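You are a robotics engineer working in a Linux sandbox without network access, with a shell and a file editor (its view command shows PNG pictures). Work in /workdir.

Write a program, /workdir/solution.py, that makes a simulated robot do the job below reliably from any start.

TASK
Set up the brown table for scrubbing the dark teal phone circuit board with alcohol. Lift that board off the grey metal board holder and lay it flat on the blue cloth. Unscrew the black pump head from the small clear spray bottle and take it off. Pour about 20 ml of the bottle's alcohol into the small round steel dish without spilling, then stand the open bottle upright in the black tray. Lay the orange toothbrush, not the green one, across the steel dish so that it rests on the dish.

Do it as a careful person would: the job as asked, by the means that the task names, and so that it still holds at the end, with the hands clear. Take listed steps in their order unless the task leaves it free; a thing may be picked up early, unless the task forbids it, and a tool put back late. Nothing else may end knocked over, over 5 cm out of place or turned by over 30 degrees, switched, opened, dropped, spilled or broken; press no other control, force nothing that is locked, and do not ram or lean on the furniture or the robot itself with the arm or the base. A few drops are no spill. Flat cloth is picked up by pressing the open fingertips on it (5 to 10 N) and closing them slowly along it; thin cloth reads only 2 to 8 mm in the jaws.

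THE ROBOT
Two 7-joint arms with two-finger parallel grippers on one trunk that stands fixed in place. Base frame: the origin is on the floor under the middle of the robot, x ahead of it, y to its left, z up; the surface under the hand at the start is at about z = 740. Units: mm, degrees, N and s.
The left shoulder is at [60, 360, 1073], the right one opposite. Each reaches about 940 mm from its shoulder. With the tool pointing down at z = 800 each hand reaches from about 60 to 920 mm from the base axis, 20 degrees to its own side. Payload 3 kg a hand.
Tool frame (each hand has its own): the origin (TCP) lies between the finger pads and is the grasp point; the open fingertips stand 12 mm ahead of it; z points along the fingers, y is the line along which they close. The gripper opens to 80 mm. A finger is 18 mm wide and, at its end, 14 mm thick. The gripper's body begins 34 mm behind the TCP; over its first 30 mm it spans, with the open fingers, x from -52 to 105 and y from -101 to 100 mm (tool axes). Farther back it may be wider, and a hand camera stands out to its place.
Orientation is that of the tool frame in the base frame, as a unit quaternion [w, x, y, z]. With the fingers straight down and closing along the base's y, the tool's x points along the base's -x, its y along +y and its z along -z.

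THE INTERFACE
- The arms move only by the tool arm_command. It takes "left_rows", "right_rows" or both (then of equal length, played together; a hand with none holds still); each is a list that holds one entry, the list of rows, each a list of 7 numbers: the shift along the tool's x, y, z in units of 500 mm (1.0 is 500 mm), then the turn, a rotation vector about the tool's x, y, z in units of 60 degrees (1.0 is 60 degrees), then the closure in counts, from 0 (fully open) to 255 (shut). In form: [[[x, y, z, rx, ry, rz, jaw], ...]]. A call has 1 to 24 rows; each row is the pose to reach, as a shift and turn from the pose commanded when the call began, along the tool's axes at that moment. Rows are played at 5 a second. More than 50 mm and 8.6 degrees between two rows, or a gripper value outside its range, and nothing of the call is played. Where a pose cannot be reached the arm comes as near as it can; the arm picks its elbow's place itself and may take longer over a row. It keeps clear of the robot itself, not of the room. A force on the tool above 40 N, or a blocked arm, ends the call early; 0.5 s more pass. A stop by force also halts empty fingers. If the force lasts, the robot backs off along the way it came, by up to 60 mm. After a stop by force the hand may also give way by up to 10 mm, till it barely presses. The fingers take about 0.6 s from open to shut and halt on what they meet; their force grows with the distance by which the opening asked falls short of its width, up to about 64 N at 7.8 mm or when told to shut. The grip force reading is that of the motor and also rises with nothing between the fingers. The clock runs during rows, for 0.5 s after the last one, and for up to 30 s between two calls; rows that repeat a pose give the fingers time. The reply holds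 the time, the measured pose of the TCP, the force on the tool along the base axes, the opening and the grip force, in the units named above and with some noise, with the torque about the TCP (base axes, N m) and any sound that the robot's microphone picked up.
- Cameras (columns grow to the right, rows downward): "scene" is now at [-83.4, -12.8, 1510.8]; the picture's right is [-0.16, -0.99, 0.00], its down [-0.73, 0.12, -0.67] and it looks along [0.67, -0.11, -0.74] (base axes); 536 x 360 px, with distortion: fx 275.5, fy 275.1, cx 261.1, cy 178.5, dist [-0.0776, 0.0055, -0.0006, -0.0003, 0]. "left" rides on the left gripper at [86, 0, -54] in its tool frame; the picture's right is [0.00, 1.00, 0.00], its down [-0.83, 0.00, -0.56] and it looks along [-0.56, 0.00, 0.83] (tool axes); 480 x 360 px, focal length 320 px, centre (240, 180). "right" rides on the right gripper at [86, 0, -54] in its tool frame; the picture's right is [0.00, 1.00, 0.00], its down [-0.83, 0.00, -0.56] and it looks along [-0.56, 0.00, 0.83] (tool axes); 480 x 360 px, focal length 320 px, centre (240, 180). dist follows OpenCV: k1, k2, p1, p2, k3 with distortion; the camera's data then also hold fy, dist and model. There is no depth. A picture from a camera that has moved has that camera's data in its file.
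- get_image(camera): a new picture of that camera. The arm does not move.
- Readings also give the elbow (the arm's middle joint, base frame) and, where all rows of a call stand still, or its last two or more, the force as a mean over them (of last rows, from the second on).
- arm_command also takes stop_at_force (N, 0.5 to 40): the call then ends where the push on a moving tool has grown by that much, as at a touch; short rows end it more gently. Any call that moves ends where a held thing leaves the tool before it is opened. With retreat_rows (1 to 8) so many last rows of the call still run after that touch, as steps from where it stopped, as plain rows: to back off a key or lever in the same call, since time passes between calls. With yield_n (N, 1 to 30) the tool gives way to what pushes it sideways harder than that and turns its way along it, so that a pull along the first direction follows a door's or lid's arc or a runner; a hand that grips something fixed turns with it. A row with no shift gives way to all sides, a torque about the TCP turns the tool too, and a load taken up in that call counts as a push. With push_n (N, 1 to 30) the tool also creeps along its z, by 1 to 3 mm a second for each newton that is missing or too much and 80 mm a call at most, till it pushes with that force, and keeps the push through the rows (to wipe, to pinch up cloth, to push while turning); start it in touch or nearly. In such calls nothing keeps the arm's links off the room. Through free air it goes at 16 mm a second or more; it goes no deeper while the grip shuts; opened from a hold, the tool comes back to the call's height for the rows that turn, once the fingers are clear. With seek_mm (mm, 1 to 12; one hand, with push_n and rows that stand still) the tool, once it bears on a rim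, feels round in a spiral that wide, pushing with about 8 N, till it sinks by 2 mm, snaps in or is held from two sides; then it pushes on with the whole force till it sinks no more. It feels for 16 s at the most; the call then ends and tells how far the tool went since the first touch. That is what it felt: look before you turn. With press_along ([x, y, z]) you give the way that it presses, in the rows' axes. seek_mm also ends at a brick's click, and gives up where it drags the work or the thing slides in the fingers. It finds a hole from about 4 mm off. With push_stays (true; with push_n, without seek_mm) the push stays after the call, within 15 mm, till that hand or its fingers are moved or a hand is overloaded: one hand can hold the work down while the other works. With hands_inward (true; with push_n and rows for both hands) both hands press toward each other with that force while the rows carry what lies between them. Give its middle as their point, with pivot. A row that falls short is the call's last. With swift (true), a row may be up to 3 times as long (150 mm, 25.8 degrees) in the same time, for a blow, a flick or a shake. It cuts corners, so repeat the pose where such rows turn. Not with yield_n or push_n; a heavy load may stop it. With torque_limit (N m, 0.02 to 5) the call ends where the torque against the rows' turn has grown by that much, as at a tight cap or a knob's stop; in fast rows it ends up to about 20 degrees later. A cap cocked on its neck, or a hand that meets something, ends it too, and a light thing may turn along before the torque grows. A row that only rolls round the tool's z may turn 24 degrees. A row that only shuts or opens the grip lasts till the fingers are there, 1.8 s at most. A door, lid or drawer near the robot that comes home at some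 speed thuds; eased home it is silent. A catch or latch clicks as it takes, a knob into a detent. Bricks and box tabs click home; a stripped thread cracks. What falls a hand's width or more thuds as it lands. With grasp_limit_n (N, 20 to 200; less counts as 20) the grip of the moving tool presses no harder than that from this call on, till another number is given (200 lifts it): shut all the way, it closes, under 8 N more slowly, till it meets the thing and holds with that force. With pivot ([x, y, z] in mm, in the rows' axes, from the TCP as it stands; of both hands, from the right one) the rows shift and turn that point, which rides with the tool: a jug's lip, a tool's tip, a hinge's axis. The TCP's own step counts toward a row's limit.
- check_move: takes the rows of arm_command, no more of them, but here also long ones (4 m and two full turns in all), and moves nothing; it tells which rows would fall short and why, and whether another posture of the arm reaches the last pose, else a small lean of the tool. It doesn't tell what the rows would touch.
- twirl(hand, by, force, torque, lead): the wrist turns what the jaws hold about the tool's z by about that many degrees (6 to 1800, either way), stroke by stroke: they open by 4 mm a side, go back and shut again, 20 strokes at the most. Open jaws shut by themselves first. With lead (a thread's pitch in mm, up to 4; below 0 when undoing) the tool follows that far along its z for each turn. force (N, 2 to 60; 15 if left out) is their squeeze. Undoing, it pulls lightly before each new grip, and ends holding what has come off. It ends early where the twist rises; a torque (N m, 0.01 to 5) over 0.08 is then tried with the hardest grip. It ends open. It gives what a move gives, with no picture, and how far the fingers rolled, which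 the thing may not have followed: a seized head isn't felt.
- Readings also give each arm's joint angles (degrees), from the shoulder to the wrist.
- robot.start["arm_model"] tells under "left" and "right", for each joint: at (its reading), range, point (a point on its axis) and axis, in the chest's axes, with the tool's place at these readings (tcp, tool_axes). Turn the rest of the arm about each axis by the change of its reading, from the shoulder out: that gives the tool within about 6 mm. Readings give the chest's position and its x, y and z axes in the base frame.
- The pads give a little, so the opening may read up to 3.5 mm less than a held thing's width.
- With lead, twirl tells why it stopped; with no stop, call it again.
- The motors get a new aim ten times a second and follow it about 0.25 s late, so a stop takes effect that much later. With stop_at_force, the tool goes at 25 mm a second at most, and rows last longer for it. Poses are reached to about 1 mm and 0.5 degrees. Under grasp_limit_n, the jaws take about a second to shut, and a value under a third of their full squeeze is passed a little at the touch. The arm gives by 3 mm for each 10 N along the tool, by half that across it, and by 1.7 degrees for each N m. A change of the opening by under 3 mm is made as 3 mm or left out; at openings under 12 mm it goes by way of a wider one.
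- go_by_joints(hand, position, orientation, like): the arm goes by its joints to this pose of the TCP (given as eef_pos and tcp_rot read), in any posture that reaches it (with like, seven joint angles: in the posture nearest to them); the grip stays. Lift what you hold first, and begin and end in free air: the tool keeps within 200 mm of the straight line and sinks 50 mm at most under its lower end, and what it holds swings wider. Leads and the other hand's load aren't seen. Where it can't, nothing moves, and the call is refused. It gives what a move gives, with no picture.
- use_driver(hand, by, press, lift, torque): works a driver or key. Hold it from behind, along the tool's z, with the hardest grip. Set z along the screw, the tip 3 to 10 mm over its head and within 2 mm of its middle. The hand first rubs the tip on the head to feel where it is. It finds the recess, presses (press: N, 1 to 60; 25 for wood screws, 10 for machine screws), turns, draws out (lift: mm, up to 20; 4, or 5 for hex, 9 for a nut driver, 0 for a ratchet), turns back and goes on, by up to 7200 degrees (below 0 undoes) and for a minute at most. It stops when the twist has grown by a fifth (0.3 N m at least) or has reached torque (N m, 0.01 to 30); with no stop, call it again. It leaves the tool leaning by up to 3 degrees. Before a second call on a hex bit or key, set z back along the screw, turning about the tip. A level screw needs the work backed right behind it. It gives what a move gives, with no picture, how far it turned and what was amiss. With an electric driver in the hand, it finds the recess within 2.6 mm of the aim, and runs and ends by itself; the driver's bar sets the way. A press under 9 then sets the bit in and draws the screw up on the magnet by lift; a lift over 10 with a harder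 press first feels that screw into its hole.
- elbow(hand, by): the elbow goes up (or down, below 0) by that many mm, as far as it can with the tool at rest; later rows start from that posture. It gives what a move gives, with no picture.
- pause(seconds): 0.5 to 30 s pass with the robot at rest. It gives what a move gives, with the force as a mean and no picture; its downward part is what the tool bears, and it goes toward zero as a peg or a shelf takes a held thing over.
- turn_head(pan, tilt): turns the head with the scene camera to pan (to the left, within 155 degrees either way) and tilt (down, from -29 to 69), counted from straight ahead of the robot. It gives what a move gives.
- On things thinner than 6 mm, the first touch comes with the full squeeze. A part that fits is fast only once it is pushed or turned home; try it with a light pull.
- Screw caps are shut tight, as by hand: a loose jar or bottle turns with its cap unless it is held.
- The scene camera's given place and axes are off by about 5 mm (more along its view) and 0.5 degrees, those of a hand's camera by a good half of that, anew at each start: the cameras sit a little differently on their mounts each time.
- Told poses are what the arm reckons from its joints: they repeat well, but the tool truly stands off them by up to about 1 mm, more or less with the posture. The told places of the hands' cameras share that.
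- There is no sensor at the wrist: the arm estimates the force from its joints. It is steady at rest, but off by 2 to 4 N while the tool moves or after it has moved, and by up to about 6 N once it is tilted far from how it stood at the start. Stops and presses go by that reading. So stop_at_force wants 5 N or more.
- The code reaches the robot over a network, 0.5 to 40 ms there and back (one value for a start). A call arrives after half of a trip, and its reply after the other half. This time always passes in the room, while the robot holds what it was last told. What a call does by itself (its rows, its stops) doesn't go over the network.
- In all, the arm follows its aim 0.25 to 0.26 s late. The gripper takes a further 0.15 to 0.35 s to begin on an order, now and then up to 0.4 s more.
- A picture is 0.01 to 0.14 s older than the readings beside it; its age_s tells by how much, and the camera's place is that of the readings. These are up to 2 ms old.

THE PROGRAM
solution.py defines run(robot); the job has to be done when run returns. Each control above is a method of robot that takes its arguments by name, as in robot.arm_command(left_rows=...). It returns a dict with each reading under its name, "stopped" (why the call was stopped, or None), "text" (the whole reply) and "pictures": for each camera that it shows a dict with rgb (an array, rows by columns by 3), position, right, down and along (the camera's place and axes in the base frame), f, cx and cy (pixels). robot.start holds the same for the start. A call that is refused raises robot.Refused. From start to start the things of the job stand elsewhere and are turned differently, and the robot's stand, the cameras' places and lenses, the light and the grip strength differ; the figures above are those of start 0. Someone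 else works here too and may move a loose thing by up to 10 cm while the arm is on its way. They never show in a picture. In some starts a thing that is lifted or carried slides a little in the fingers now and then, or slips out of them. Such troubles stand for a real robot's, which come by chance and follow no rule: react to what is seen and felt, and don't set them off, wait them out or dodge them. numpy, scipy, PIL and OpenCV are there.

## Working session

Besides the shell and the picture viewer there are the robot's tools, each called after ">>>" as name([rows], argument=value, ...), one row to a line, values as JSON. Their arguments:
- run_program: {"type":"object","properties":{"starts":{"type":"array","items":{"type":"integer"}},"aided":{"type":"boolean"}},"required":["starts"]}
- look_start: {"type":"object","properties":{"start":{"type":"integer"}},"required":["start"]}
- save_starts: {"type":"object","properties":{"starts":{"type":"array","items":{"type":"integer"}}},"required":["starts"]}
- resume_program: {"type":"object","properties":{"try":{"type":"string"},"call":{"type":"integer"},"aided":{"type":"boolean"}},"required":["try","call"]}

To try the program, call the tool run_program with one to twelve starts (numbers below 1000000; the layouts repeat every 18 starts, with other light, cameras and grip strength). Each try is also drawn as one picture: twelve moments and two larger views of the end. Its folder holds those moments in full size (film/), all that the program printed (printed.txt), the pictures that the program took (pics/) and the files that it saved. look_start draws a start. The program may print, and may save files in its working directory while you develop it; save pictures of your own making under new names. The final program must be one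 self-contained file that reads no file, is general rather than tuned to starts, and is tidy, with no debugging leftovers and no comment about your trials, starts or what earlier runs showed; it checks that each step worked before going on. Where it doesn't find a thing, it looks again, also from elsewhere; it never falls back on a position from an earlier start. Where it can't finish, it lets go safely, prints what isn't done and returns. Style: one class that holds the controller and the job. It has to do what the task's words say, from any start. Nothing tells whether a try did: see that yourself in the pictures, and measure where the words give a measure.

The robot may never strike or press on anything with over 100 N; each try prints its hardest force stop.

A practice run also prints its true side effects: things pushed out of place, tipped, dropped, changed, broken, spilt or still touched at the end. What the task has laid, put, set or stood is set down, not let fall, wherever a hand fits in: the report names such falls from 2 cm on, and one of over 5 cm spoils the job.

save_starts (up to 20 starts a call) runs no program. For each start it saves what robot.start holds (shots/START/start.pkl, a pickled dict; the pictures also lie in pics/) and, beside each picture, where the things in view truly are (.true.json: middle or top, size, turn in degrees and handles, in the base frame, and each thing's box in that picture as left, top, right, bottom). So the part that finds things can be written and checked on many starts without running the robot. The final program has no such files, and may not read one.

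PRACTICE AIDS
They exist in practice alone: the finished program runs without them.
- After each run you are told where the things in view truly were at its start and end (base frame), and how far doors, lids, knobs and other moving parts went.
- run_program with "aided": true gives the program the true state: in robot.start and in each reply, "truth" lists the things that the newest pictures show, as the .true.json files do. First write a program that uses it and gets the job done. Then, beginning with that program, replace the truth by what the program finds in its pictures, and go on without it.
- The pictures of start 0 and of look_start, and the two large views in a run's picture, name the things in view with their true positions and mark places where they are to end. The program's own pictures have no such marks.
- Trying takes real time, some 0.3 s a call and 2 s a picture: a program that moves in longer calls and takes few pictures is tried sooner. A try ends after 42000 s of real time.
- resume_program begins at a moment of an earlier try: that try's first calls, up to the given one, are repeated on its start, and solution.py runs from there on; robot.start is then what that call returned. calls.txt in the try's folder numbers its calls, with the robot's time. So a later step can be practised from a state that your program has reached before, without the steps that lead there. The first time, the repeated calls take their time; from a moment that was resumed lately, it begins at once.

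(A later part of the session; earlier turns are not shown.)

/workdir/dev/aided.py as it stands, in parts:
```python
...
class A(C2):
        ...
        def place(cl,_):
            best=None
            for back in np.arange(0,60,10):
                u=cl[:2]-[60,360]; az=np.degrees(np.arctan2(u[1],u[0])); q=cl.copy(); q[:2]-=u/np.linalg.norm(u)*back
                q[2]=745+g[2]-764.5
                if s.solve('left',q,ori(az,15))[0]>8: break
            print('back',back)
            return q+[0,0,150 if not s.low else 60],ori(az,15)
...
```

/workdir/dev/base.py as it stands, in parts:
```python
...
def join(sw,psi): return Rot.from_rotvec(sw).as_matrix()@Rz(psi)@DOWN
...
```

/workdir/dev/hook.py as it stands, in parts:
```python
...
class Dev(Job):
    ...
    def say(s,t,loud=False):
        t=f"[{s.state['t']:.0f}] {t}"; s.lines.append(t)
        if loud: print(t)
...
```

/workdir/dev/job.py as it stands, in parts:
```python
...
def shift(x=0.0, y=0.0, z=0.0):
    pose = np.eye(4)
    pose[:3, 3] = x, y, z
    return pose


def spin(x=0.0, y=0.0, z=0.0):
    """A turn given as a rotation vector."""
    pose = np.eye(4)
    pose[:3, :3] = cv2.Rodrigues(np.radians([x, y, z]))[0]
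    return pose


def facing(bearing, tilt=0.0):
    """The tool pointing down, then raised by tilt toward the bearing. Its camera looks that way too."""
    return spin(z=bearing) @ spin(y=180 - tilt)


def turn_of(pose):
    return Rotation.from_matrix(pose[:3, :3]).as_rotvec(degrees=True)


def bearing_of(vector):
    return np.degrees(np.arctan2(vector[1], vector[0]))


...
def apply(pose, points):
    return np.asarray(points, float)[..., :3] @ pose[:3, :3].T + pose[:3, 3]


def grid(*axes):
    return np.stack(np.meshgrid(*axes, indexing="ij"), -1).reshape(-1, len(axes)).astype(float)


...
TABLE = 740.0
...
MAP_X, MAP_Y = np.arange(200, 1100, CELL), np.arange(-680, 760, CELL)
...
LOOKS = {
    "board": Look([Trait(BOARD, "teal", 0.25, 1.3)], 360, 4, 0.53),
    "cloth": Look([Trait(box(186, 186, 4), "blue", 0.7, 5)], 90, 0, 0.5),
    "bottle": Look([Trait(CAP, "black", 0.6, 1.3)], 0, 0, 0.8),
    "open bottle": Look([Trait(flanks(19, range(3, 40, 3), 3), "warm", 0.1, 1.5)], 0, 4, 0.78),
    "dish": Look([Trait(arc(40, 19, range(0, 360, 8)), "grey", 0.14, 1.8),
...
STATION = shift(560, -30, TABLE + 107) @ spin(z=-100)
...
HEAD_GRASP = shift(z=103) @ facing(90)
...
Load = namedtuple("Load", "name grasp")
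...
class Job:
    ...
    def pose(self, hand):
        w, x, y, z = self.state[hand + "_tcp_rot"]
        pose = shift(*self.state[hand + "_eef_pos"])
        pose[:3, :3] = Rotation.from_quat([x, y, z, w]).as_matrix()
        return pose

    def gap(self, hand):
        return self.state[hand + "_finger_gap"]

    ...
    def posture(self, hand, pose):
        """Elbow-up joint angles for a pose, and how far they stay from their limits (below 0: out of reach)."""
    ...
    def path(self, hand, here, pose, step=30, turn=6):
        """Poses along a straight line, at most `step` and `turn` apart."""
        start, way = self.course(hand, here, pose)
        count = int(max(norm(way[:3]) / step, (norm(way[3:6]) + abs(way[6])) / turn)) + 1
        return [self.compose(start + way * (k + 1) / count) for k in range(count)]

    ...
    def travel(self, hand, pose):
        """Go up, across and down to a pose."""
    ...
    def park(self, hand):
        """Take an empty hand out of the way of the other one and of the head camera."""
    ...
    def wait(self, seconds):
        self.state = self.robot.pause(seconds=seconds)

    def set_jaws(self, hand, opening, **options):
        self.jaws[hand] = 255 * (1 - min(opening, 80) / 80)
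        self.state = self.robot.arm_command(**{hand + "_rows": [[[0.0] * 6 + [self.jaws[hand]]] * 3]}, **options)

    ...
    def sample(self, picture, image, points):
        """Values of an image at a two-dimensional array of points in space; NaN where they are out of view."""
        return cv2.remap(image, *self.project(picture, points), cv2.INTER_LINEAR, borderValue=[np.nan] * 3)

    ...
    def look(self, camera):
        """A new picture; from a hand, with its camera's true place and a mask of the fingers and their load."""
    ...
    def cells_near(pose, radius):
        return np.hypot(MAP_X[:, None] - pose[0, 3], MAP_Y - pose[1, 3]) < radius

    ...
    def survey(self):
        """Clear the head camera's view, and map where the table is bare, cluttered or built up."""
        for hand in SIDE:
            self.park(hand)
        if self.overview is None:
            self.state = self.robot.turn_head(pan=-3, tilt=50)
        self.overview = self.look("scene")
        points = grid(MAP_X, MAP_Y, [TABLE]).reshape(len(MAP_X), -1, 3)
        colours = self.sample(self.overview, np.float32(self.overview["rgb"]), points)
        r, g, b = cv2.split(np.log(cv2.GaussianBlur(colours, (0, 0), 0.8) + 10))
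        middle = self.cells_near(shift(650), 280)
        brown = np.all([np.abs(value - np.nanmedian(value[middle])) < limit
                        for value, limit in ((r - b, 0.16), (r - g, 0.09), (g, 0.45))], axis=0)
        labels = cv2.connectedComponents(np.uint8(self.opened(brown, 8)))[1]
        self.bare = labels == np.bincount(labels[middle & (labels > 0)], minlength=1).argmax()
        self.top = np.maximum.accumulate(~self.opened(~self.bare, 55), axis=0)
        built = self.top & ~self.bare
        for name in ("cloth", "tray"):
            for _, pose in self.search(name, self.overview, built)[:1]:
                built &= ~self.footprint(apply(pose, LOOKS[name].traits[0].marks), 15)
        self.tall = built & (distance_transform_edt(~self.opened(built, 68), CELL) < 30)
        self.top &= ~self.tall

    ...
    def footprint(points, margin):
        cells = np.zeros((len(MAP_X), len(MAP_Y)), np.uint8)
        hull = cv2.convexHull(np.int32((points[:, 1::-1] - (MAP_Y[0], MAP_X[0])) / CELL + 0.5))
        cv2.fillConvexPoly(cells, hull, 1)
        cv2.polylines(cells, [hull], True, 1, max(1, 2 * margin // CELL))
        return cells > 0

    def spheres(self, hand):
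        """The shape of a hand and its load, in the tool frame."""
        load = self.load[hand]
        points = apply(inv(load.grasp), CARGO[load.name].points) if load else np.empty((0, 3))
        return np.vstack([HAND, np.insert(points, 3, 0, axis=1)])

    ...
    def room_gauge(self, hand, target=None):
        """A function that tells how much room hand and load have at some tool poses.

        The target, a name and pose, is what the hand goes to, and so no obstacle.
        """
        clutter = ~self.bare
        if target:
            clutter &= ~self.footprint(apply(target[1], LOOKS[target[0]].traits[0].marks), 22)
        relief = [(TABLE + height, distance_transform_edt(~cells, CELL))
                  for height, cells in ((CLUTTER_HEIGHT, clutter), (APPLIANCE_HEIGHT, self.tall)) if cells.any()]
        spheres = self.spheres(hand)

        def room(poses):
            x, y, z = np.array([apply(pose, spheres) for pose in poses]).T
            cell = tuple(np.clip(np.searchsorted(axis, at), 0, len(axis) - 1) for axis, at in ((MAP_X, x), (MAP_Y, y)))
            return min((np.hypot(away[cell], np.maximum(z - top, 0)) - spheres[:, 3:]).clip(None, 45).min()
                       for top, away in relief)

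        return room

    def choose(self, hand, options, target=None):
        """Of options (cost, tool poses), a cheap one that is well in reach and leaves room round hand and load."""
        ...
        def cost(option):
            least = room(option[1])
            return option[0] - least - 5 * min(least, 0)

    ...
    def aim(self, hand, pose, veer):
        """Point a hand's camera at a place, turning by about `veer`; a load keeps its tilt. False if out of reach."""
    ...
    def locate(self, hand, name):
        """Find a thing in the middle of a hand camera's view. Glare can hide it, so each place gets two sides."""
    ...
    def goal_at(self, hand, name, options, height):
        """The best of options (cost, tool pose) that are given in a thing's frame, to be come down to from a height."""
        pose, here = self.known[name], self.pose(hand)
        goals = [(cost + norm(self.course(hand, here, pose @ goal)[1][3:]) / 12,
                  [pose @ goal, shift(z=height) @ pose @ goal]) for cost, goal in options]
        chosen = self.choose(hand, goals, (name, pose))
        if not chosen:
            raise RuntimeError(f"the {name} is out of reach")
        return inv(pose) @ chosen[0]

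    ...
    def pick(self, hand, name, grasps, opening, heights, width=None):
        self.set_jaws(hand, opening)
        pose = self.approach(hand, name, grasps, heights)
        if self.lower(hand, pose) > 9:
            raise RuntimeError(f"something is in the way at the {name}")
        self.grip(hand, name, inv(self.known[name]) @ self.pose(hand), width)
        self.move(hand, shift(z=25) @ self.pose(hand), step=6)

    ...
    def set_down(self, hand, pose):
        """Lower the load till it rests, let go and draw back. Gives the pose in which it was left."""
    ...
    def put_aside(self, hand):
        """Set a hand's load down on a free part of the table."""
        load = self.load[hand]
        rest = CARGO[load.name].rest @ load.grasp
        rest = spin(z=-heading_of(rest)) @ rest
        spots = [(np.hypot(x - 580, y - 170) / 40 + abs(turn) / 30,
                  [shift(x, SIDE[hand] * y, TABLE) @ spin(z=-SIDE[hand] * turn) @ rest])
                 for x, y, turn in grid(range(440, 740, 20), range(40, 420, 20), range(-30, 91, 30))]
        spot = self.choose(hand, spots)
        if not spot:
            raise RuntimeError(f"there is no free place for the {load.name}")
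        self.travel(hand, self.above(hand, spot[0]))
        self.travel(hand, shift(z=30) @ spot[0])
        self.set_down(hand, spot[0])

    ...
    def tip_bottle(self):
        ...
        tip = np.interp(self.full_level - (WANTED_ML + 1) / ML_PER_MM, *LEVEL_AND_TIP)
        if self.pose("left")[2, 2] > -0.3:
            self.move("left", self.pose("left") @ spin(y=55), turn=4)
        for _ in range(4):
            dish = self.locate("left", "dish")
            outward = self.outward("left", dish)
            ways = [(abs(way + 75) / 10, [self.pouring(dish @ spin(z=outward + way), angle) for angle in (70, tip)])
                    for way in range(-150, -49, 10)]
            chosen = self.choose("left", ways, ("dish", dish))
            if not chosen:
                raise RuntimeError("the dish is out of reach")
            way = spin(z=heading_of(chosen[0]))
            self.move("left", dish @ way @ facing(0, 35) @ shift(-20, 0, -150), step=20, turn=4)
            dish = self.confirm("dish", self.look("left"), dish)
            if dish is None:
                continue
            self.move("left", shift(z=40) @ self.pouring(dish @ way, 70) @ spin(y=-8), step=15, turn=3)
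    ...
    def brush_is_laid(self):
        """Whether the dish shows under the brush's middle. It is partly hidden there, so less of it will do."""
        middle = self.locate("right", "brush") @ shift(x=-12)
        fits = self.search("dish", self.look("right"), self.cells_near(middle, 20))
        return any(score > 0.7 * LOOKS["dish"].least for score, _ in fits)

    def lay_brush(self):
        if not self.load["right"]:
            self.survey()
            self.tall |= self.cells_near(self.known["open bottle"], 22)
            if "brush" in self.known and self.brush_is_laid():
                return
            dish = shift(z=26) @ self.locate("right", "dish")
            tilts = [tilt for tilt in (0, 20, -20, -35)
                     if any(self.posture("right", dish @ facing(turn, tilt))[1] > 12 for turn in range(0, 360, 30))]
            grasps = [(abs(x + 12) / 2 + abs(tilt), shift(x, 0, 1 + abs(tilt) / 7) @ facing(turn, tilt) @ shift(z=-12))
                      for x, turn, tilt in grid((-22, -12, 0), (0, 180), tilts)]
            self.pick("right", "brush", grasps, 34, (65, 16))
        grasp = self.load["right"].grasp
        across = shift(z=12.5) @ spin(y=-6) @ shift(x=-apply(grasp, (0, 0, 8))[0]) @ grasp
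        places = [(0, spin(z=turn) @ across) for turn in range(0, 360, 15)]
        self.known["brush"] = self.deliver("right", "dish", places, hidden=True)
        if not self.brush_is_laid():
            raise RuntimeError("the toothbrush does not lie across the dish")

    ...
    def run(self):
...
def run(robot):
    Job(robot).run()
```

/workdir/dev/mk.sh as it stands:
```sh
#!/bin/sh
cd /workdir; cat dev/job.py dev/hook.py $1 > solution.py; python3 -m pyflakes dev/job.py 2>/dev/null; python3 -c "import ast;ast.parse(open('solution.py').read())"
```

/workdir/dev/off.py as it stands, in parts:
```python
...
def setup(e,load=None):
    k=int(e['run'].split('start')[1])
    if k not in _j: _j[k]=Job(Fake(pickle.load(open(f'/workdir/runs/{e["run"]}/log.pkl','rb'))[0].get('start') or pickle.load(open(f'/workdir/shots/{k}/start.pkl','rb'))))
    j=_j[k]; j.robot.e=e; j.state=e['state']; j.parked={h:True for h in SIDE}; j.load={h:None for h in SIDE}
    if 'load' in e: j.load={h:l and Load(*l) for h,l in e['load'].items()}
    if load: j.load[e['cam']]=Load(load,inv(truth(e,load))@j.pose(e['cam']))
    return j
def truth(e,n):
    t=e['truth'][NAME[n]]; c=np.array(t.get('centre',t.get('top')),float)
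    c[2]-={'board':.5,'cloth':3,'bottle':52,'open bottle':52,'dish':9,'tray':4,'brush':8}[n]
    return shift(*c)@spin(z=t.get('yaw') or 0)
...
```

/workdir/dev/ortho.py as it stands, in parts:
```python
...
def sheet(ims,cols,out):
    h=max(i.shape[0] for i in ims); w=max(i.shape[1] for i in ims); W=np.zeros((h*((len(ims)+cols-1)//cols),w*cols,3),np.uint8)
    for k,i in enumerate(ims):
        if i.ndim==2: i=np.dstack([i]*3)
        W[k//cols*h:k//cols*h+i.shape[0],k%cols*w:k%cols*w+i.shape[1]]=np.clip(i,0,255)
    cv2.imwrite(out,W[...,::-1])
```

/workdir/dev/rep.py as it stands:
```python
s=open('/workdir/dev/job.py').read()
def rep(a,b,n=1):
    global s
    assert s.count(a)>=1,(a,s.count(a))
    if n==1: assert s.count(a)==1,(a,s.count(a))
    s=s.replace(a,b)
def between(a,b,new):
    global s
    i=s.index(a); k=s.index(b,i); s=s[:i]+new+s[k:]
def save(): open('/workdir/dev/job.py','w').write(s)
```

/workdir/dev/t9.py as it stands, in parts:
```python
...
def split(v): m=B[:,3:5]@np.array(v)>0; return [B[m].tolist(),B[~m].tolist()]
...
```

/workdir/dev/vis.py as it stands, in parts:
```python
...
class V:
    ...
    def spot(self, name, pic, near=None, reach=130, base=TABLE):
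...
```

```bash
cd /workdir; awk '/look 30 /,0' runs/034_start22/trace.txt | cut -c1-120; python3 - <<'EOF'
import pickle,numpy as np,cv2
L=pickle.load(open('runs/034_start22/log.pkl','rb'))
im=[L[k]['pic']['rgb'][:,:480] for k in (34,35,36,38,39,40,41,43,45)]
cv2.imwrite('/tmp/a.png',np.vstack([np.hstack(im[:3]),np.hstack(im[3:6]),np.hstack(im[6:])])[...,::-1])
for k in (34,36,39,40,41,45): print(k,L[k]['tag'],L[k]['truth']['toothbrush'],L[k]['truth']['steel parts dish'])
EOF
```

```text
[299] look 30 right locate:brush L[ 390  490 1099] R[ 540 -416  962]
[299]   brush #30 ok 0.87 at [ 607 -412  740] err [0, 0, 0]
[300]     r travel [ 618 -407  962] e0.8/0.6 j[ 12  10 -17 122   4  47 -31] g35.7 
[303]     r travel [ 618 -407  818] e0.7/0.3 j[ 10  27 -14 124  13  29 -38] g35.7 
[303] look 31 right approach:brush L[ 389  490 1100] R[ 618 -407  818]
[303]   brush #31 ok 0.92 at [ 611 -411  740] err [5, 2, 0]
[304]     r travel [ 622 -406  769] e0.9/0.3 j[  8  34 -11 121  16  25 -39] g35.7 
[304] look 32 right approach:brush L[ 389  490 1100] R[ 622 -407  768]
[304]   brush #32 ok 0.95 at [ 612 -410  740] err [5, 3, 0]
[304]     r travel [ 623 -405  767] e0.9/0.1 j[  8  34 -11 121  15  25 -40] g35.7 
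[306]     r lower [ 623 -405  753] e0.5/0.1 j[  7  36 -11 120  16  24 -40] g35.7 
[310]     r pick [ 623 -405  777] e0.7/0.1 j[  8  33 -12 122  15  26 -39] g12.4 
[311]     r carry [ 623 -405  801] e0.5/0.1 j[  9  29 -13 123  13  28 -38] g12.4 
[314] STOP stopped in row 11 (right hand): the held thing left the tool; the commanded pose is now the measured one
[323]     r travel [ 487 -108  801] e1.7/0.7 j[ 36  22  -5 134  -5  27 -37] g0.0 
[326]     r recover [ 489 -102  859] e0.6/0.0 j[ 36  14  -4 134  -6  35 -37] g16.0 
[328]     r rise [ 488 -102 1000] e1.0/0.0 j[ 35   0  -3 129  -5  55 -39] g16.0 
[331] MOVED brush [-78, 239, -1]
[331] look 33 scene survey: L[ 390  490 1100] R[ 389 -490 1100]
[334]     r travel [ 554 -410  962] e0.6/0.4 j[ -7   0   1 136   0  43  -6] g16.0 
[334] look 34 right locate:brush L[ 390  490 1100] R[ 554 -409  961]
[334]   brush #34 REJ none
[338]     r travel [ 612 -352  961] e0.8/0.4 j[  0   8   0 124   0  46  91] g16.0 
[340]     r travel [ 612 -352  962] e1.6/0.5 j[  0   8   1 124   0  46  90] g16.0 
[340] look 35 right locate:brush L[ 389  490 1100] R[ 613 -351  962]
[340]   brush #35 REJ none
[343]     r travel [ 490 -130  962] e1.5/0.1 j[ 13  -1  14 137   0  43  88] g16.0 
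[344]     r travel [ 490 -130  962] e0.6/0.0 j[ 13  -1  14 137   0  43  87] g16.0 
[344] look 36 right locate:brush L[ 389  490 1100] R[ 490 -130  962]
[344]   brush #36 ok 0.73 at [ 528 -172  740] err [0, 2, 1]
[344] look 37 right brush_is_laid: L[ 389  490 1100] R[ 490 -130  962]
[345]     r travel [457 -58 962] e0.5/0.2 j[ 18   0  19 135   0  44  97] g16.0 
[346]     r travel [457 -58 962] e1.1/0.0 j[ 18   0  19 135   0  43  97] g16.0 
[346] look 38 right locate:dish L[ 390  490 1100] R[457 -60 962]
[346]   dish #38 ok 0.73 at [ 488 -113  740] err [2, -1, 0]
[349]     r travel [ 499 -121  962] e0.6/0.3 j[ 13   0  14 135   0  44  88] g34.0 
[350]     r travel [ 499 -121  962] e0.8/0.3 j[ 13   0  14 135   0  43  88] g34.0 
[350] look 39 right locate:brush L[ 390  490 1100] R[ 500 -121  961]
[350]   brush #39 ok 0.74 at [ 528 -172  740] err [-1, 2, 1]
[355]     r travel [ 532 -160  961] e0.9/0.4 j[105  29 -85 130  37  53 107] g34.0 
[357]     r travel [ 532 -160  818] e0.4/0.3 j[ 83  39 -56 130  54  39  97] g34.0 
[357] look 40 right approach:brush L[ 389  489 1100] R[ 532 -160  818]
[357]   brush #40 ok 0.83 at [ 530 -170  740] err [2, 4, 1]
[358]     r travel [ 534 -158  769] e0.6/0.4 j[ 77  45 -49 127  62  37  90] g34.0 
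[358] MOVED dish [-1, 1, 4]
[358] look 41 right approach:brush L[ 389  490 1100] R[ 535 -158  769]
[358]   brush #41 ok 0.99 at [ 529 -173  740] err [1, 0, 1]
[359]     r travel [ 533 -162  767] e0.6/0.5 j[ 77  45 -49 127  62  37  91] g34.0 
[360]     r lower [ 533 -162  753] e8.7/0.4 j[ 76  45 -48 126  62  37  90] g33.8 touch
[361]     r lower [ 533 -162  753] e7.3/0.2 j[ 76  45 -47 127  63  36  90] g34.0 touch
[368]     r recover [ 533 -162  822] e2.4/0.0 j[ 82  38 -56 130  54  39  96] g34.0 
[370]     r rise [ 533 -161 1000] e1.3/0.1 j[111  31 -93 128  36  59 106] g34.0 
[375] MOVED dish [-5, -2, -4]
[375] look 42 scene survey: L[ 390  490 1100] R[ 389 -490 1099]
[378]     r travel [ 471 -173  962] e0.4/0.4 j[ 23  -7   0 144   0  42  24] g34.0 
[378] look 43 right locate:brush L[ 390  490 1100] R[ 471 -173  961]
[378]   brush #43 ok 0.80 at [ 529 -174  740] err [0, 0, 1]
[378] look 44 right brush_is_laid: L[ 390  490 1100] R[ 471 -173  961]
[380]     r travel [ 430 -113  961] e0.2/0.1 j[ 27  -8   6 145   1  42  33] g34.0 
[380]     r travel [ 430 -113  962] e0.5/0.2 j[ 27  -8   6 145   1  42  32] g34.0 
[380] look 45 right locate:dish L[ 390  490 1100] R[ 430 -113  962]
[380]   dish #45 REJ 0.60 at [ 495 -106  740] err [16, 6, 0]
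[384]     r travel [ 488 -171  962] e0.5/0.4 j[ 27  -4  -3 141   0  42 -66] g34.0 
[385]     r travel [ 488 -171  962] e0.8/0.2 j[ 27  -4  -3 141   0  42 -65] g34.0 
[385] look 46 right locate:dish L[ 390  490 1100] R[ 488 -170  962]
[385]   dish #46 ok 0.70 at [ 479 -112  740] err [-1, 0, 0]
[387]     r travel [ 529 -232  962] e1.5/0.1 j[ 23  -1  -8 138   0  43 -74] g34.0 
[388]     r travel [ 529 -232  962] e0.7/0.1 j[ 23  -1  -8 138   0  43 -74] g34.0 
[388] look 47 right locate:brush L[ 389  490 1100] R[ 529 -232  961]
[388]   brush #47 ok 0.87 at [ 529 -176  740] err [0, -1, 1]
[390]     r travel [ 533 -164  961] e1.2/0.4 j[ 26   2  -4 132   0  44 -46] g34.0 
[392]     r travel [ 533 -164  818] e0.3/0.3 j[ 27  20  -4 134   4  24 -51] g34.0 
[392] look 48 right approach:brush L[ 389  490 1100] R[ 533 -164  818]
[392]   brush #48 ok 0.99 at [ 530 -174  740] err [1, 1, 1]
[393]     r travel [ 534 -162  769] e1.1/0.3 j[ 26  28  -3 132   4  19 -51] g34.0 
[393] look 49 right approach:brush L[ 390  490 1100] R[ 534 -163  769]
[393]   brush #49 ok 0.97 at [ 530 -174  740] err [1, 1, 1]
[394]     r travel [ 534 -163  767] e0.7/0.4 j[ 26  28  -3 132   5  18 -51] g34.0 
[396]     r lower [ 534 -163  753] e0.3/0.4 j[ 26  30  -3 132   4  17 -50] g34.0 
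[400]     r pick [ 534 -163  777] e0.7/0.1 j[ 27  27  -3 133   4  19 -50] g12.4 
[401]     r carry [ 534 -162  801] e0.6/0.1 j[ 27  23  -4 133   3  22 -50] g12.2 
[402]     r travel [ 479 -111  800] e0.6/0.2 j[ 38  21  -6 136  -4  26 -39] g12.2 
[402]     r travel [ 479 -111  801] e0.1/0.4 j[ 38  21  -6 136  -4  26 -38] g12.2 
[403]     r carry [ 479 -111  801] e0.1/0.2 j[ 38  21  -6 136  -4  26 -39] g12.2 
[403] look 50 scene has_moved:dish L[ 390  490 1099] R[ 479 -111  801]
[403]   dish #50 ok 0.76 at [ 470 -114  740] err [-10, -1, 0]
[406]     r lower [ 479 -111  765] e9.7/0.4 j[ 39  25  -7 135  -3  23 -39] g12.2 touch
[408]     r lower [ 479 -111  765] e8.5/0.2 j[ 39  25  -7 135  -2  23 -40] g12.2 touch
[411]     r set_down [ 480 -105  833] e0.4/0.4 j[ 39  17  -7 135  -3  31 -39] g25.3 
[413]     r rise [ 480 -105  984] e0.5/0.0 j[ 39   0  -6 132  -5  53 -39] g25.3 
[414]     r travel [ 461 -180  983] e0.7/0.5 j[ 35 -11 -11 145  -3  45 -48] g25.3 
[415]     r travel [ 461 -180  984] e0.3/0.4 j[ 35 -11 -11 145  -2  46 -48] g25.3 
[415] look 51 right locate:brush L[ 390  490 1100] R[ 461 -179  984]
[415]   brush #51 ok 0.77 at [ 479 -108  740] err [5, 17, -17]
[415] look 52 right brush_is_laid: L[ 390  490 1100] R[ 461 -179  984]
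[416]     r recover [ 462 -180 1044] e0.2/0.2 j[ 37 -17 -12 140  -4  55 -47] g25.3 
34 locate:brush {'name': 'toothbrush', 'centre': [529.0, -174.0, 747.0], 'size': [179.0, 15.0, 16.0], 'yaw': -110.0, 'tilt': 172, 'foot_top_z': [732.0, 763.0]} {'name': 'steel parts dish', 'centre': [486.0, -112.0, 749.0], 'size': [80.0, 80.0, 19.0], 'yaw': 62.0, 'tilt': 0, 'foot_top_z': [740.0, 759.0]}
36 locate:brush {'name': 'toothbrush', 'centre': [529.0, -174.0, 747.0], 'size': [179.0, 15.0, 16.0], 'yaw': -110.0, 'tilt': 172, 'foot_top_z': [732.0, 763.0]} {'name': 'steel parts dish', 'centre': [486.0, -112.0, 749.0], 'size': [80.0, 80.0, 19.0], 'yaw': 62.0, 'tilt': 0, 'foot_top_z': [740.0, 759.0]}
39 locate:brush {'name': 'toothbrush', 'centre': [529.0, -174.0, 747.0], 'size': [179.0, 15.0, 16.0], 'yaw': -110.0, 'tilt': 172, 'foot_top_z': [732.0, 763.0]} {'name': 'steel parts dish', 'centre': [486.0, -112.0, 749.0], 'size': [80.0, 80.0, 19.0], 'yaw': 62.0, 'tilt': 0, 'foot_top_z': [740.0, 759.0]}
40 approach:brush {'name': 'toothbrush', 'centre': [529.0, -174.0, 747.0], 'size': [179.0, 15.0, 16.0], 'yaw': -110.0, 'tilt': 172, 'foot_top_z': [732.0, 763.0]} {'name': 'steel parts dish', 'centre': [486.0, -112.0, 749.0], 'size': [80.0, 80.0, 19.0], 'yaw': 62.0, 'tilt': 0, 'foot_top_z': [740.0, 759.0]}
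41 approach:brush {'name': 'toothbrush', 'centre': [529.0, -174.0, 747.0], 'size': [179.0, 15.0, 16.0], 'yaw': -110.0, 'tilt': 172, 'foot_top_z': [732.0, 763.0]} {'name': 'steel parts dish', 'centre': [485.0, -111.0, 753.0], 'size': [80.0, 80.0, 19.0], 'yaw': 61.0, 'tilt': 7, 'foot_top_z': [736.0, 769.0]}
45 locate:dish {'name': 'toothbrush', 'centre': [529.0, -175.0, 747.0], 'size': [179.0, 15.0, 16.0], 'yaw': -110.0, 'tilt': 172, 'foot_top_z': [732.0, 763.0]} {'name': 'steel parts dish', 'centre': [480.0, -113.0, 749.0], 'size': [80.0, 80.0, 19.0], 'yaw': 61.0, 'tilt': 0, 'foot_top_z': [740.0, 759.0]}
```

View /tmp/a.png

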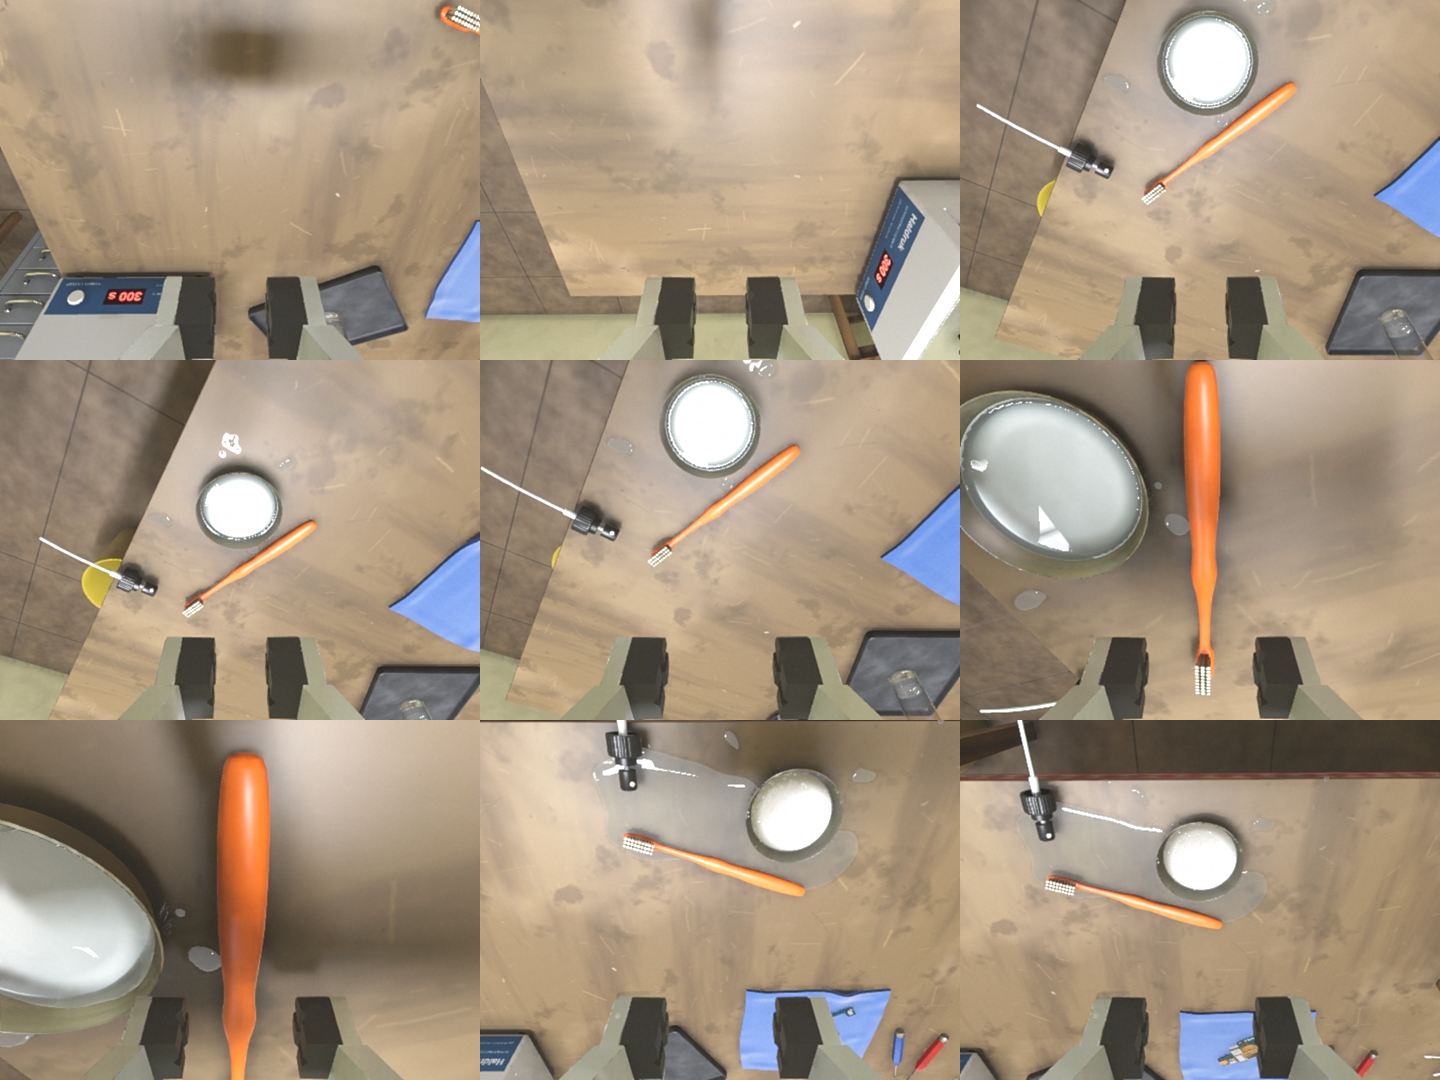

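```bash
cd /workdir; cat > /tmp/e.py <<'EOF'
exec(open('/workdir/dev/rep.py').read())
rep('''        if target:
            clutter &= ~self.footprint(apply(target[1], LOOKS[target[0]].traits[0].marks), 22)
''','''        if target:
            clutter &= ~self.outline(target, self.known[target], 22)
        for name in {"dish", "tray"} & self.known.keys() - {target}:
            clutter |= self.outline(name, self.known[name], 4)
''')
rep('''        """A function that tells how much room hand and load have at some tool poses.

        The target, a name and pose, is what the hand goes to, and so no obstacle.
        """''','''        """A function that tells how much room hand and load have at some tool poses. The target is no obstacle."""''')
rep('built &= ~self.footprint(apply(pose, LOOKS[name].traits[0].marks), 15)','built &= ~self.outline(name, pose, 15)')
rep('''    def spheres(self''','''    def outline(self, name, pose, margin):
        return self.footprint(apply(pose, LOOKS[name].traits[0].marks), margin)

    def spheres(self''')
rep('self.choose(hand, goals, (name, pose))','self.choose(hand, goals, name)')
rep('self.choose("left", ways, ("dish", dish))','self.choose("left", ways, "dish")')
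rep('5 * min(least, 0)','12 * min(least, 0)')
between('    def lay_brush(self','        grasp = self.load["right"].grasp\n        across','''    def pick_brush(self):
        """Take the toothbrush by its middle. If there is no room for that, first move it by an end to a free place."""
        dish = shift(z=26) @ self.locate("right", "dish")
        tilts = [tilt for tilt in (0, 20, -20, -35)
                 if any(self.posture("right", dish @ facing(turn, tilt))[1] > 12 for turn in range(0, 360, 30))]
        costs = {-12: 0, -2: 10, -20: 10, 18: 48, -40: 48, -60: 50, -78: 54, 74: 60}
        for _ in range(2):
            grasps = [(costs[x] + abs(tilt), shift(x, 0, 1 + abs(tilt) / 7) @ facing(turn, tilt) @ shift(z=-12))
                      for x, turn, tilt in grid(list(costs), (0, 180), tilts)]
            self.pick("right", "brush", grasps, 30, (65, 16))
            if abs(self.load["right"].grasp[0, 3] + 12) < 20:
                return
            self.known["brush"] = self.put_aside("right")
        raise RuntimeError("there is no room to take the toothbrush by its middle")

    def lay_brush(self):
        if not self.load["right"]:
            self.survey()
            self.tall |= self.cells_near(self.known["open bottle"], 22)
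            if "brush" in self.known and self.brush_is_laid():
                return
            self.pick_brush()
''')
rep('''        self.set_down(hand, spot[0])''','''        return self.set_down(hand, spot[0])''')
save()
EOF
python3 /tmp/e.py; grep -n "def put_aside" -A18 dev/job.py; python3 - <<'EOF'
import sys; sys.path.insert(0,'/workdir/dev')
print({"dish","tray"} & {'dish':1,'tray':2,'x':3}.keys() - {'dish'})
EOF
```

```text
672:    def put_aside(self, hand):
673-        """Set a hand's load down on a free part of the table."""
674-        load = self.load[hand]
675-        rest = CARGO[load.name].rest @ load.grasp
676-        rest = spin(z=-heading_of(rest)) @ rest
677-        spots = [(np.hypot(x - 580, y - 170) / 40 + abs(turn) / 30,
678-                  [shift(x, SIDE[hand] * y, TABLE) @ spin(z=-SIDE[hand] * turn) @ rest])
679-                 for x, y, turn in grid(range(440, 740, 20), range(40, 420, 20), range(-30, 91, 30))]
680-        spot = self.choose(hand, spots)
681-        if not spot:
682-            raise RuntimeError(f"there is no free place for the {load.name}")
683-        self.travel(hand, self.above(hand, spot[0]))
684-        self.travel(hand, shift(z=30) @ spot[0])
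685-        return self.set_down(hand, spot[0])
686-
687-    # ---- The bottle between the hands
688-
689-    def read_level(self, expected, highest):
690-        """Bring the right hand's bottle to the station and measure how high the alcohol stands in it, or None."""
{'tray'}
```

```bash
cd /workdir; cat > /tmp/e.py <<'EOF'
exec(open('/workdir/dev/rep.py').read())
between('    def pick_brush(self','        across = shift','''    def pick_brush(self):
        """Take the toothbrush near its middle or, if there is no room for the fingers there, by an end."""
        dish = shift(z=26) @ self.locate("right", "dish")
        tilts = [tilt for tilt in (0, 20, -20, -35)
                 if any(self.posture("right", dish @ facing(turn, tilt))[1] > 12 for turn in range(0, 360, 30))]
        costs = {-12: 0, -2: 10, -20: 10, 18: 48, -40: 48, -60: 50, -78: 54, 74: 60}
        grasps = [(costs[x] + abs(tilt), shift(x, 0, 1 + abs(tilt) / 7) @ facing(turn, tilt) @ shift(z=-12))
                  for x, turn, tilt in grid(list(costs), (0, 180), tilts)]
        self.pick("right", "brush", grasps, 34, (65, 16))

    def lay_brush(self):
        if not self.load["right"]:
            self.survey()
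            self.tall |= self.cells_near(self.known["open bottle"], 22)
            if "brush" in self.known and self.brush_is_laid():
                return
            self.pick_brush()
        grasp = self.load["right"].grasp
        if abs(grasp[0, 3] + 12) > 19:
            self.known["brush"] = self.put_aside("right")
            raise RuntimeError("the toothbrush had to be moved to a free place to be taken by its middle")
''')
save()
EOF
python3 /tmp/e.py; cat > dev/t11.py <<'EOF'
exec(open('/workdir/dev/off.py').read())
out=[]
for f in sorted(sum([glob.glob(f'/workdir/runs/{x}/log.pkl') for x in '028*,029*,030*,033*,034*'.split(',')],[])):
    L=pickle.load(open(f,'rb')); run=f.split('/')[-2]
    ks=[k for k,e in enumerate(L) if e['tag']=='approach:brush']
    last=None
    for k in ks:
        sv=max(i for i in range(k) if L[i]['tag']=='survey:')
        if sv==last: continue
        last=sv
        e=L[sv]; e['run']=run; j=setup(e); j.overview=None; j.survey()
        e=L[k-1]; e['run']=run; j.state=e['state']; j.robot.e=e
        j.known={n:truth(L[k],n) for n in ('dish','tray','brush','open bottle')}
        j.tall|=j.cells_near(j.known['open bottle'],22)
        j.locate=lambda h,n:j.known[n]
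        def pick(h,n,g,o,hs):
            G=j.goal_at(h,n,g,hs[0]); out.append(f"{run[1:3]}s{run[9:]}:x{(G@shift(z=12))[0,3]:.0f},r{j.room_gauge(h,n)([j.known[n]@G]):.0f}")
        j.pick=pick; j.pick_brush(); del j.pick,j.locate
print(' '.join(out))
EOF
python3 dev/t11.py
```

```text
28s1:x-12,r23 28s15:x-12,r17 28s17:x-12,r39 28s2:x-12,r30 28s9:x-12,r-1 29s0:x-12,r41 29s3:x-12,r44 29s4:x-12,r45 29s8:x74,r11 30s10:x-12,r45 30s11:x-12,r45 30s21:x-12,r6 30s30:x-12,r39 30s5:x-12,r45 30s6:x-12,r36 33s0:x-12,r41 33s12:x-12,r45 33s13:x-12,r45 33s14:x-12,r44 33s7:x-12,r17 34s14:x-12,r44 34s16:x-12,r45 34s22:x-12,r45 34s22:x-2,r2 34s22:x-2,r-5 34s25:x-12,r18 34s3:x-12,r44 34s3:x-12,r45
```

```bash
cd /workdir; sed -i 's/clutter |= self.outline(name, self.known\[name\], 4)/clutter |= self.outline(name, self.known[name], 10)/' dev/job.py; python3 dev/t11.py; cat > /tmp/v.py <<'EOF'
exec(open('/workdir/dev/off.py').read())
ims=[];ms=[]
for run in ('029_start8','028_start9','030_start21'):
    L=pickle.load(open(f'runs/{run}/log.pkl','rb'))
    k=[k for k,e in enumerate(L) if e['tag']=='approach:brush'][0]; sv=max(i for i in range(k) if L[i]['tag']=='survey:')
    e=L[sv]; e['run']=run; j=setup(e); j.overview=None; j.survey()
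    ims.append(L[k]['pic']['rgb']); t=truth(L[k],'brush')
    pts=grid(MAP_X,MAP_Y,[TABLE]).reshape(len(MAP_X),-1,3); o=np.nan_to_num(j.sample(j.overview,np.float32(j.overview['rgb']),pts))
    c=~j.bare&~j.outline('brush',t,22); o[c]=o[c]*.6+(100,0,0); o[j.tall]=o[j.tall]*.6+(0,0,100)
    i,m=int((t[0,3]-200)/4),int((t[1,3]+680)/4); ms.append(cv2.resize(o[max(i-36,0):i+36,m-48:m+48][::-1,::-1],(480,360),interpolation=0))
sheet(ims+ms,3,'/tmp/a.png')
EOF
python3 /tmp/v.py
```

```text
28s1:x-12,r43 28s15:x-12,r11 28s17:x-12,r34 28s2:x-12,r30 28s9:x-40,r-0 29s0:x-12,r41 29s3:x-12,r44 29s4:x-12,r45 29s8:x74,r11 30s10:x-12,r45 30s11:x-12,r45 30s21:x-12,r6 30s30:x-12,r39 30s5:x-12,r45 30s6:x-12,r36 33s0:x-12,r41 33s12:x-12,r45 33s13:x-12,r45 33s14:x-12,r44 33s7:x-12,r17 34s14:x-12,r44 34s16:x-12,r45 34s22:x-12,r45 34s22:x74,r20 34s22:x-2,r-5 34s25:x-12,r18 34s3:x-12,r44 34s3:x-12,r45
```

View /tmp/a.png

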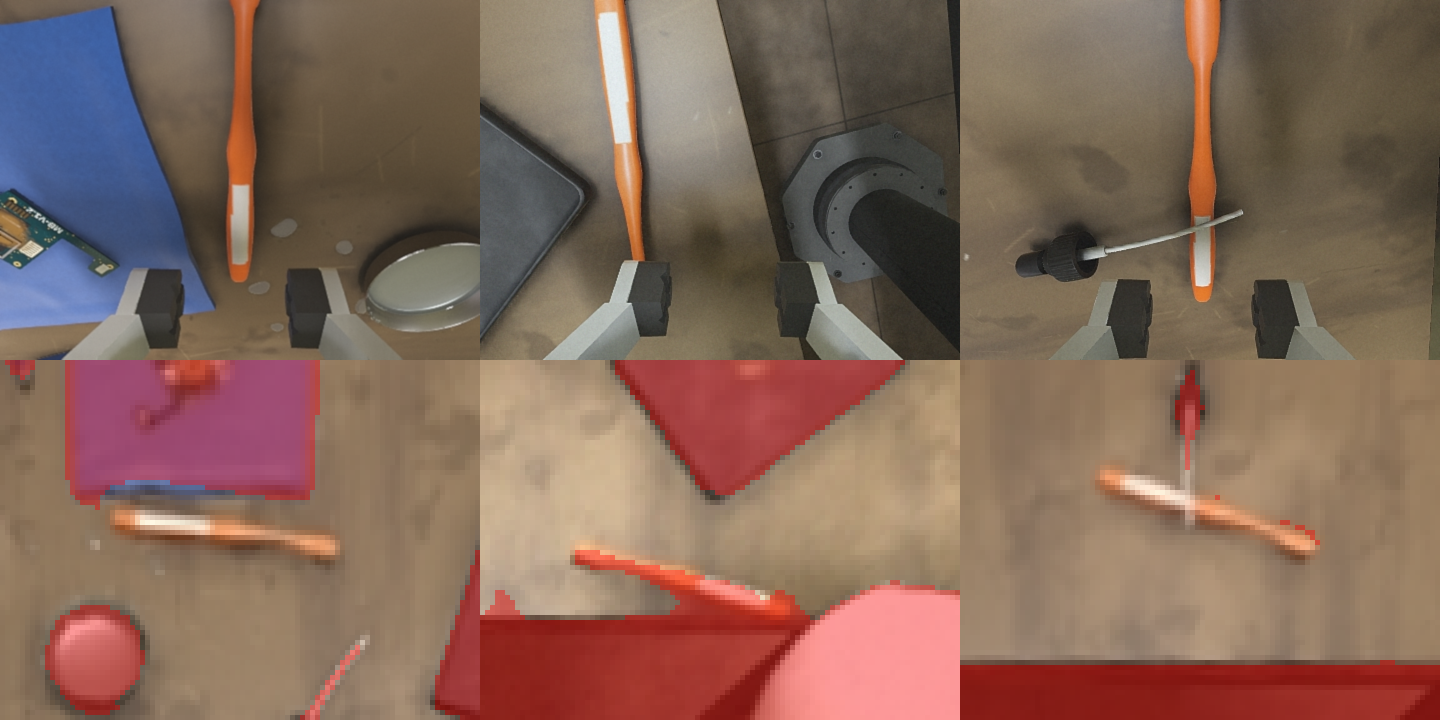

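```bash
cd /workdir; cat > /tmp/e.py <<'EOF'
exec(open('/workdir/dev/rep.py').read())
between('''        if target:
            clutter''','        relief = [','''        if target:
            clutter &= ~self.outline(target, self.known[target], 22) & ~self.outline("cloth", self.known["cloth"], 18)
        for name, margin in (("dish", 10), ("tray", 2)):
            if name in self.known and name != target:
                clutter |= self.outline(name, self.known[name], margin)
''')
save()
EOF
python3 /tmp/e.py; sed -i "s/for n in ('dish','tray','brush','open bottle')/for n in ('dish','tray','brush','open bottle','cloth')/" dev/t11.py; python3 dev/t11.py
cat > dev/x_bot.py <<'EOF'

# ---- practice: let the closed bottle go in mid-carry and take pictures
class Bot(Dev):
    pass
def run(robot):
    s=Bot(robot); rng=np.random.default_rng()
    try:
        s.survey(); s.locate('left','cloth'); s.park('left')
        s.pick("right", "bottle", [(0, spin(z=-100) @ HEAD_GRASP)], 60, (60, 20), width=24)
        s.load["right"] = Load("bottle", HEAD_GRASP)
        goal=STATION@HEAD_GRASP; here=s.pose('right'); up=shift(z=goal[2,3]-here[2,3])@here
        poses=s.path('right',here,up,20)+s.path('right',up,goal)
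        k=int(rng.integers(1,len(poses))); poses=poses[:k+2]
        steps=inv(here)@np.array(poses); op=255*(1-(s.gap('right')+5)/80)
        rows=[np.r_[t[:3,3]/500,turn_of(t)/60,255 if i<k-2 else op].tolist() for i,t in enumerate(steps)]
        s.state=robot.arm_command(right_rows=[rows]); s.wait(2); s.load['right']=None
        s.say(f"DROP at {np.int_(s.pose('right')[:3,3])}",True)
        s.set_jaws('right',60); s.survey()
        t=s.truth['small spray bottle']; print(t, s.truth.get('spray pump head'))
        c=shift(*t['centre'][:2],TABLE)
        for v in (0,90,90):
            s.aim('left',c,v); s.look('left')
        if t['tilt']>45:
            d=np.array(s.truth['spray button']['centre'])-t['centre']
            for a in (0,180):
              for h in (80,40):
                s.travel('left',shift(z=19+h)@c@facing(bearing_of(d)+a)); s.look('left')
        s.park('left')
    finally:
        open('trace.txt','w').write('\n'.join(s.lines)+'\n'); s.log[0]['start']=robot.start
        pickle.dump(s.log,open('log.pkl','wb')); pickle.dump(s.trace,open('states.pkl','wb'))
EOF
dev/mk.sh dev/x_bot.py
```

```text
28s1:x-12,r25 28s15:x-12,r17 28s17:x-12,r43 28s2:x-12,r30 28s9:x-12,r-1 29s0:x-12,r41 29s3:x-12,r44 29s4:x-12,r45 29s8:x-12,r25 30s10:x-12,r45 30s11:x-12,r45 30s21:x-12,r6 30s30:x-12,r39 30s5:x-12,r45 30s6:x-12,r36 33s0:x-12,r41 33s12:x-12,r45 33s13:x-12,r45 33s14:x-12,r44 33s7:x-12,r45 34s14:x-12,r44 34s16:x-12,r45 34s22:x-12,r45 34s22:x74,r20 34s22:x-2,r-5 34s25:x-12,r45 34s3:x-12,r44 34s3:x-12,r45
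```

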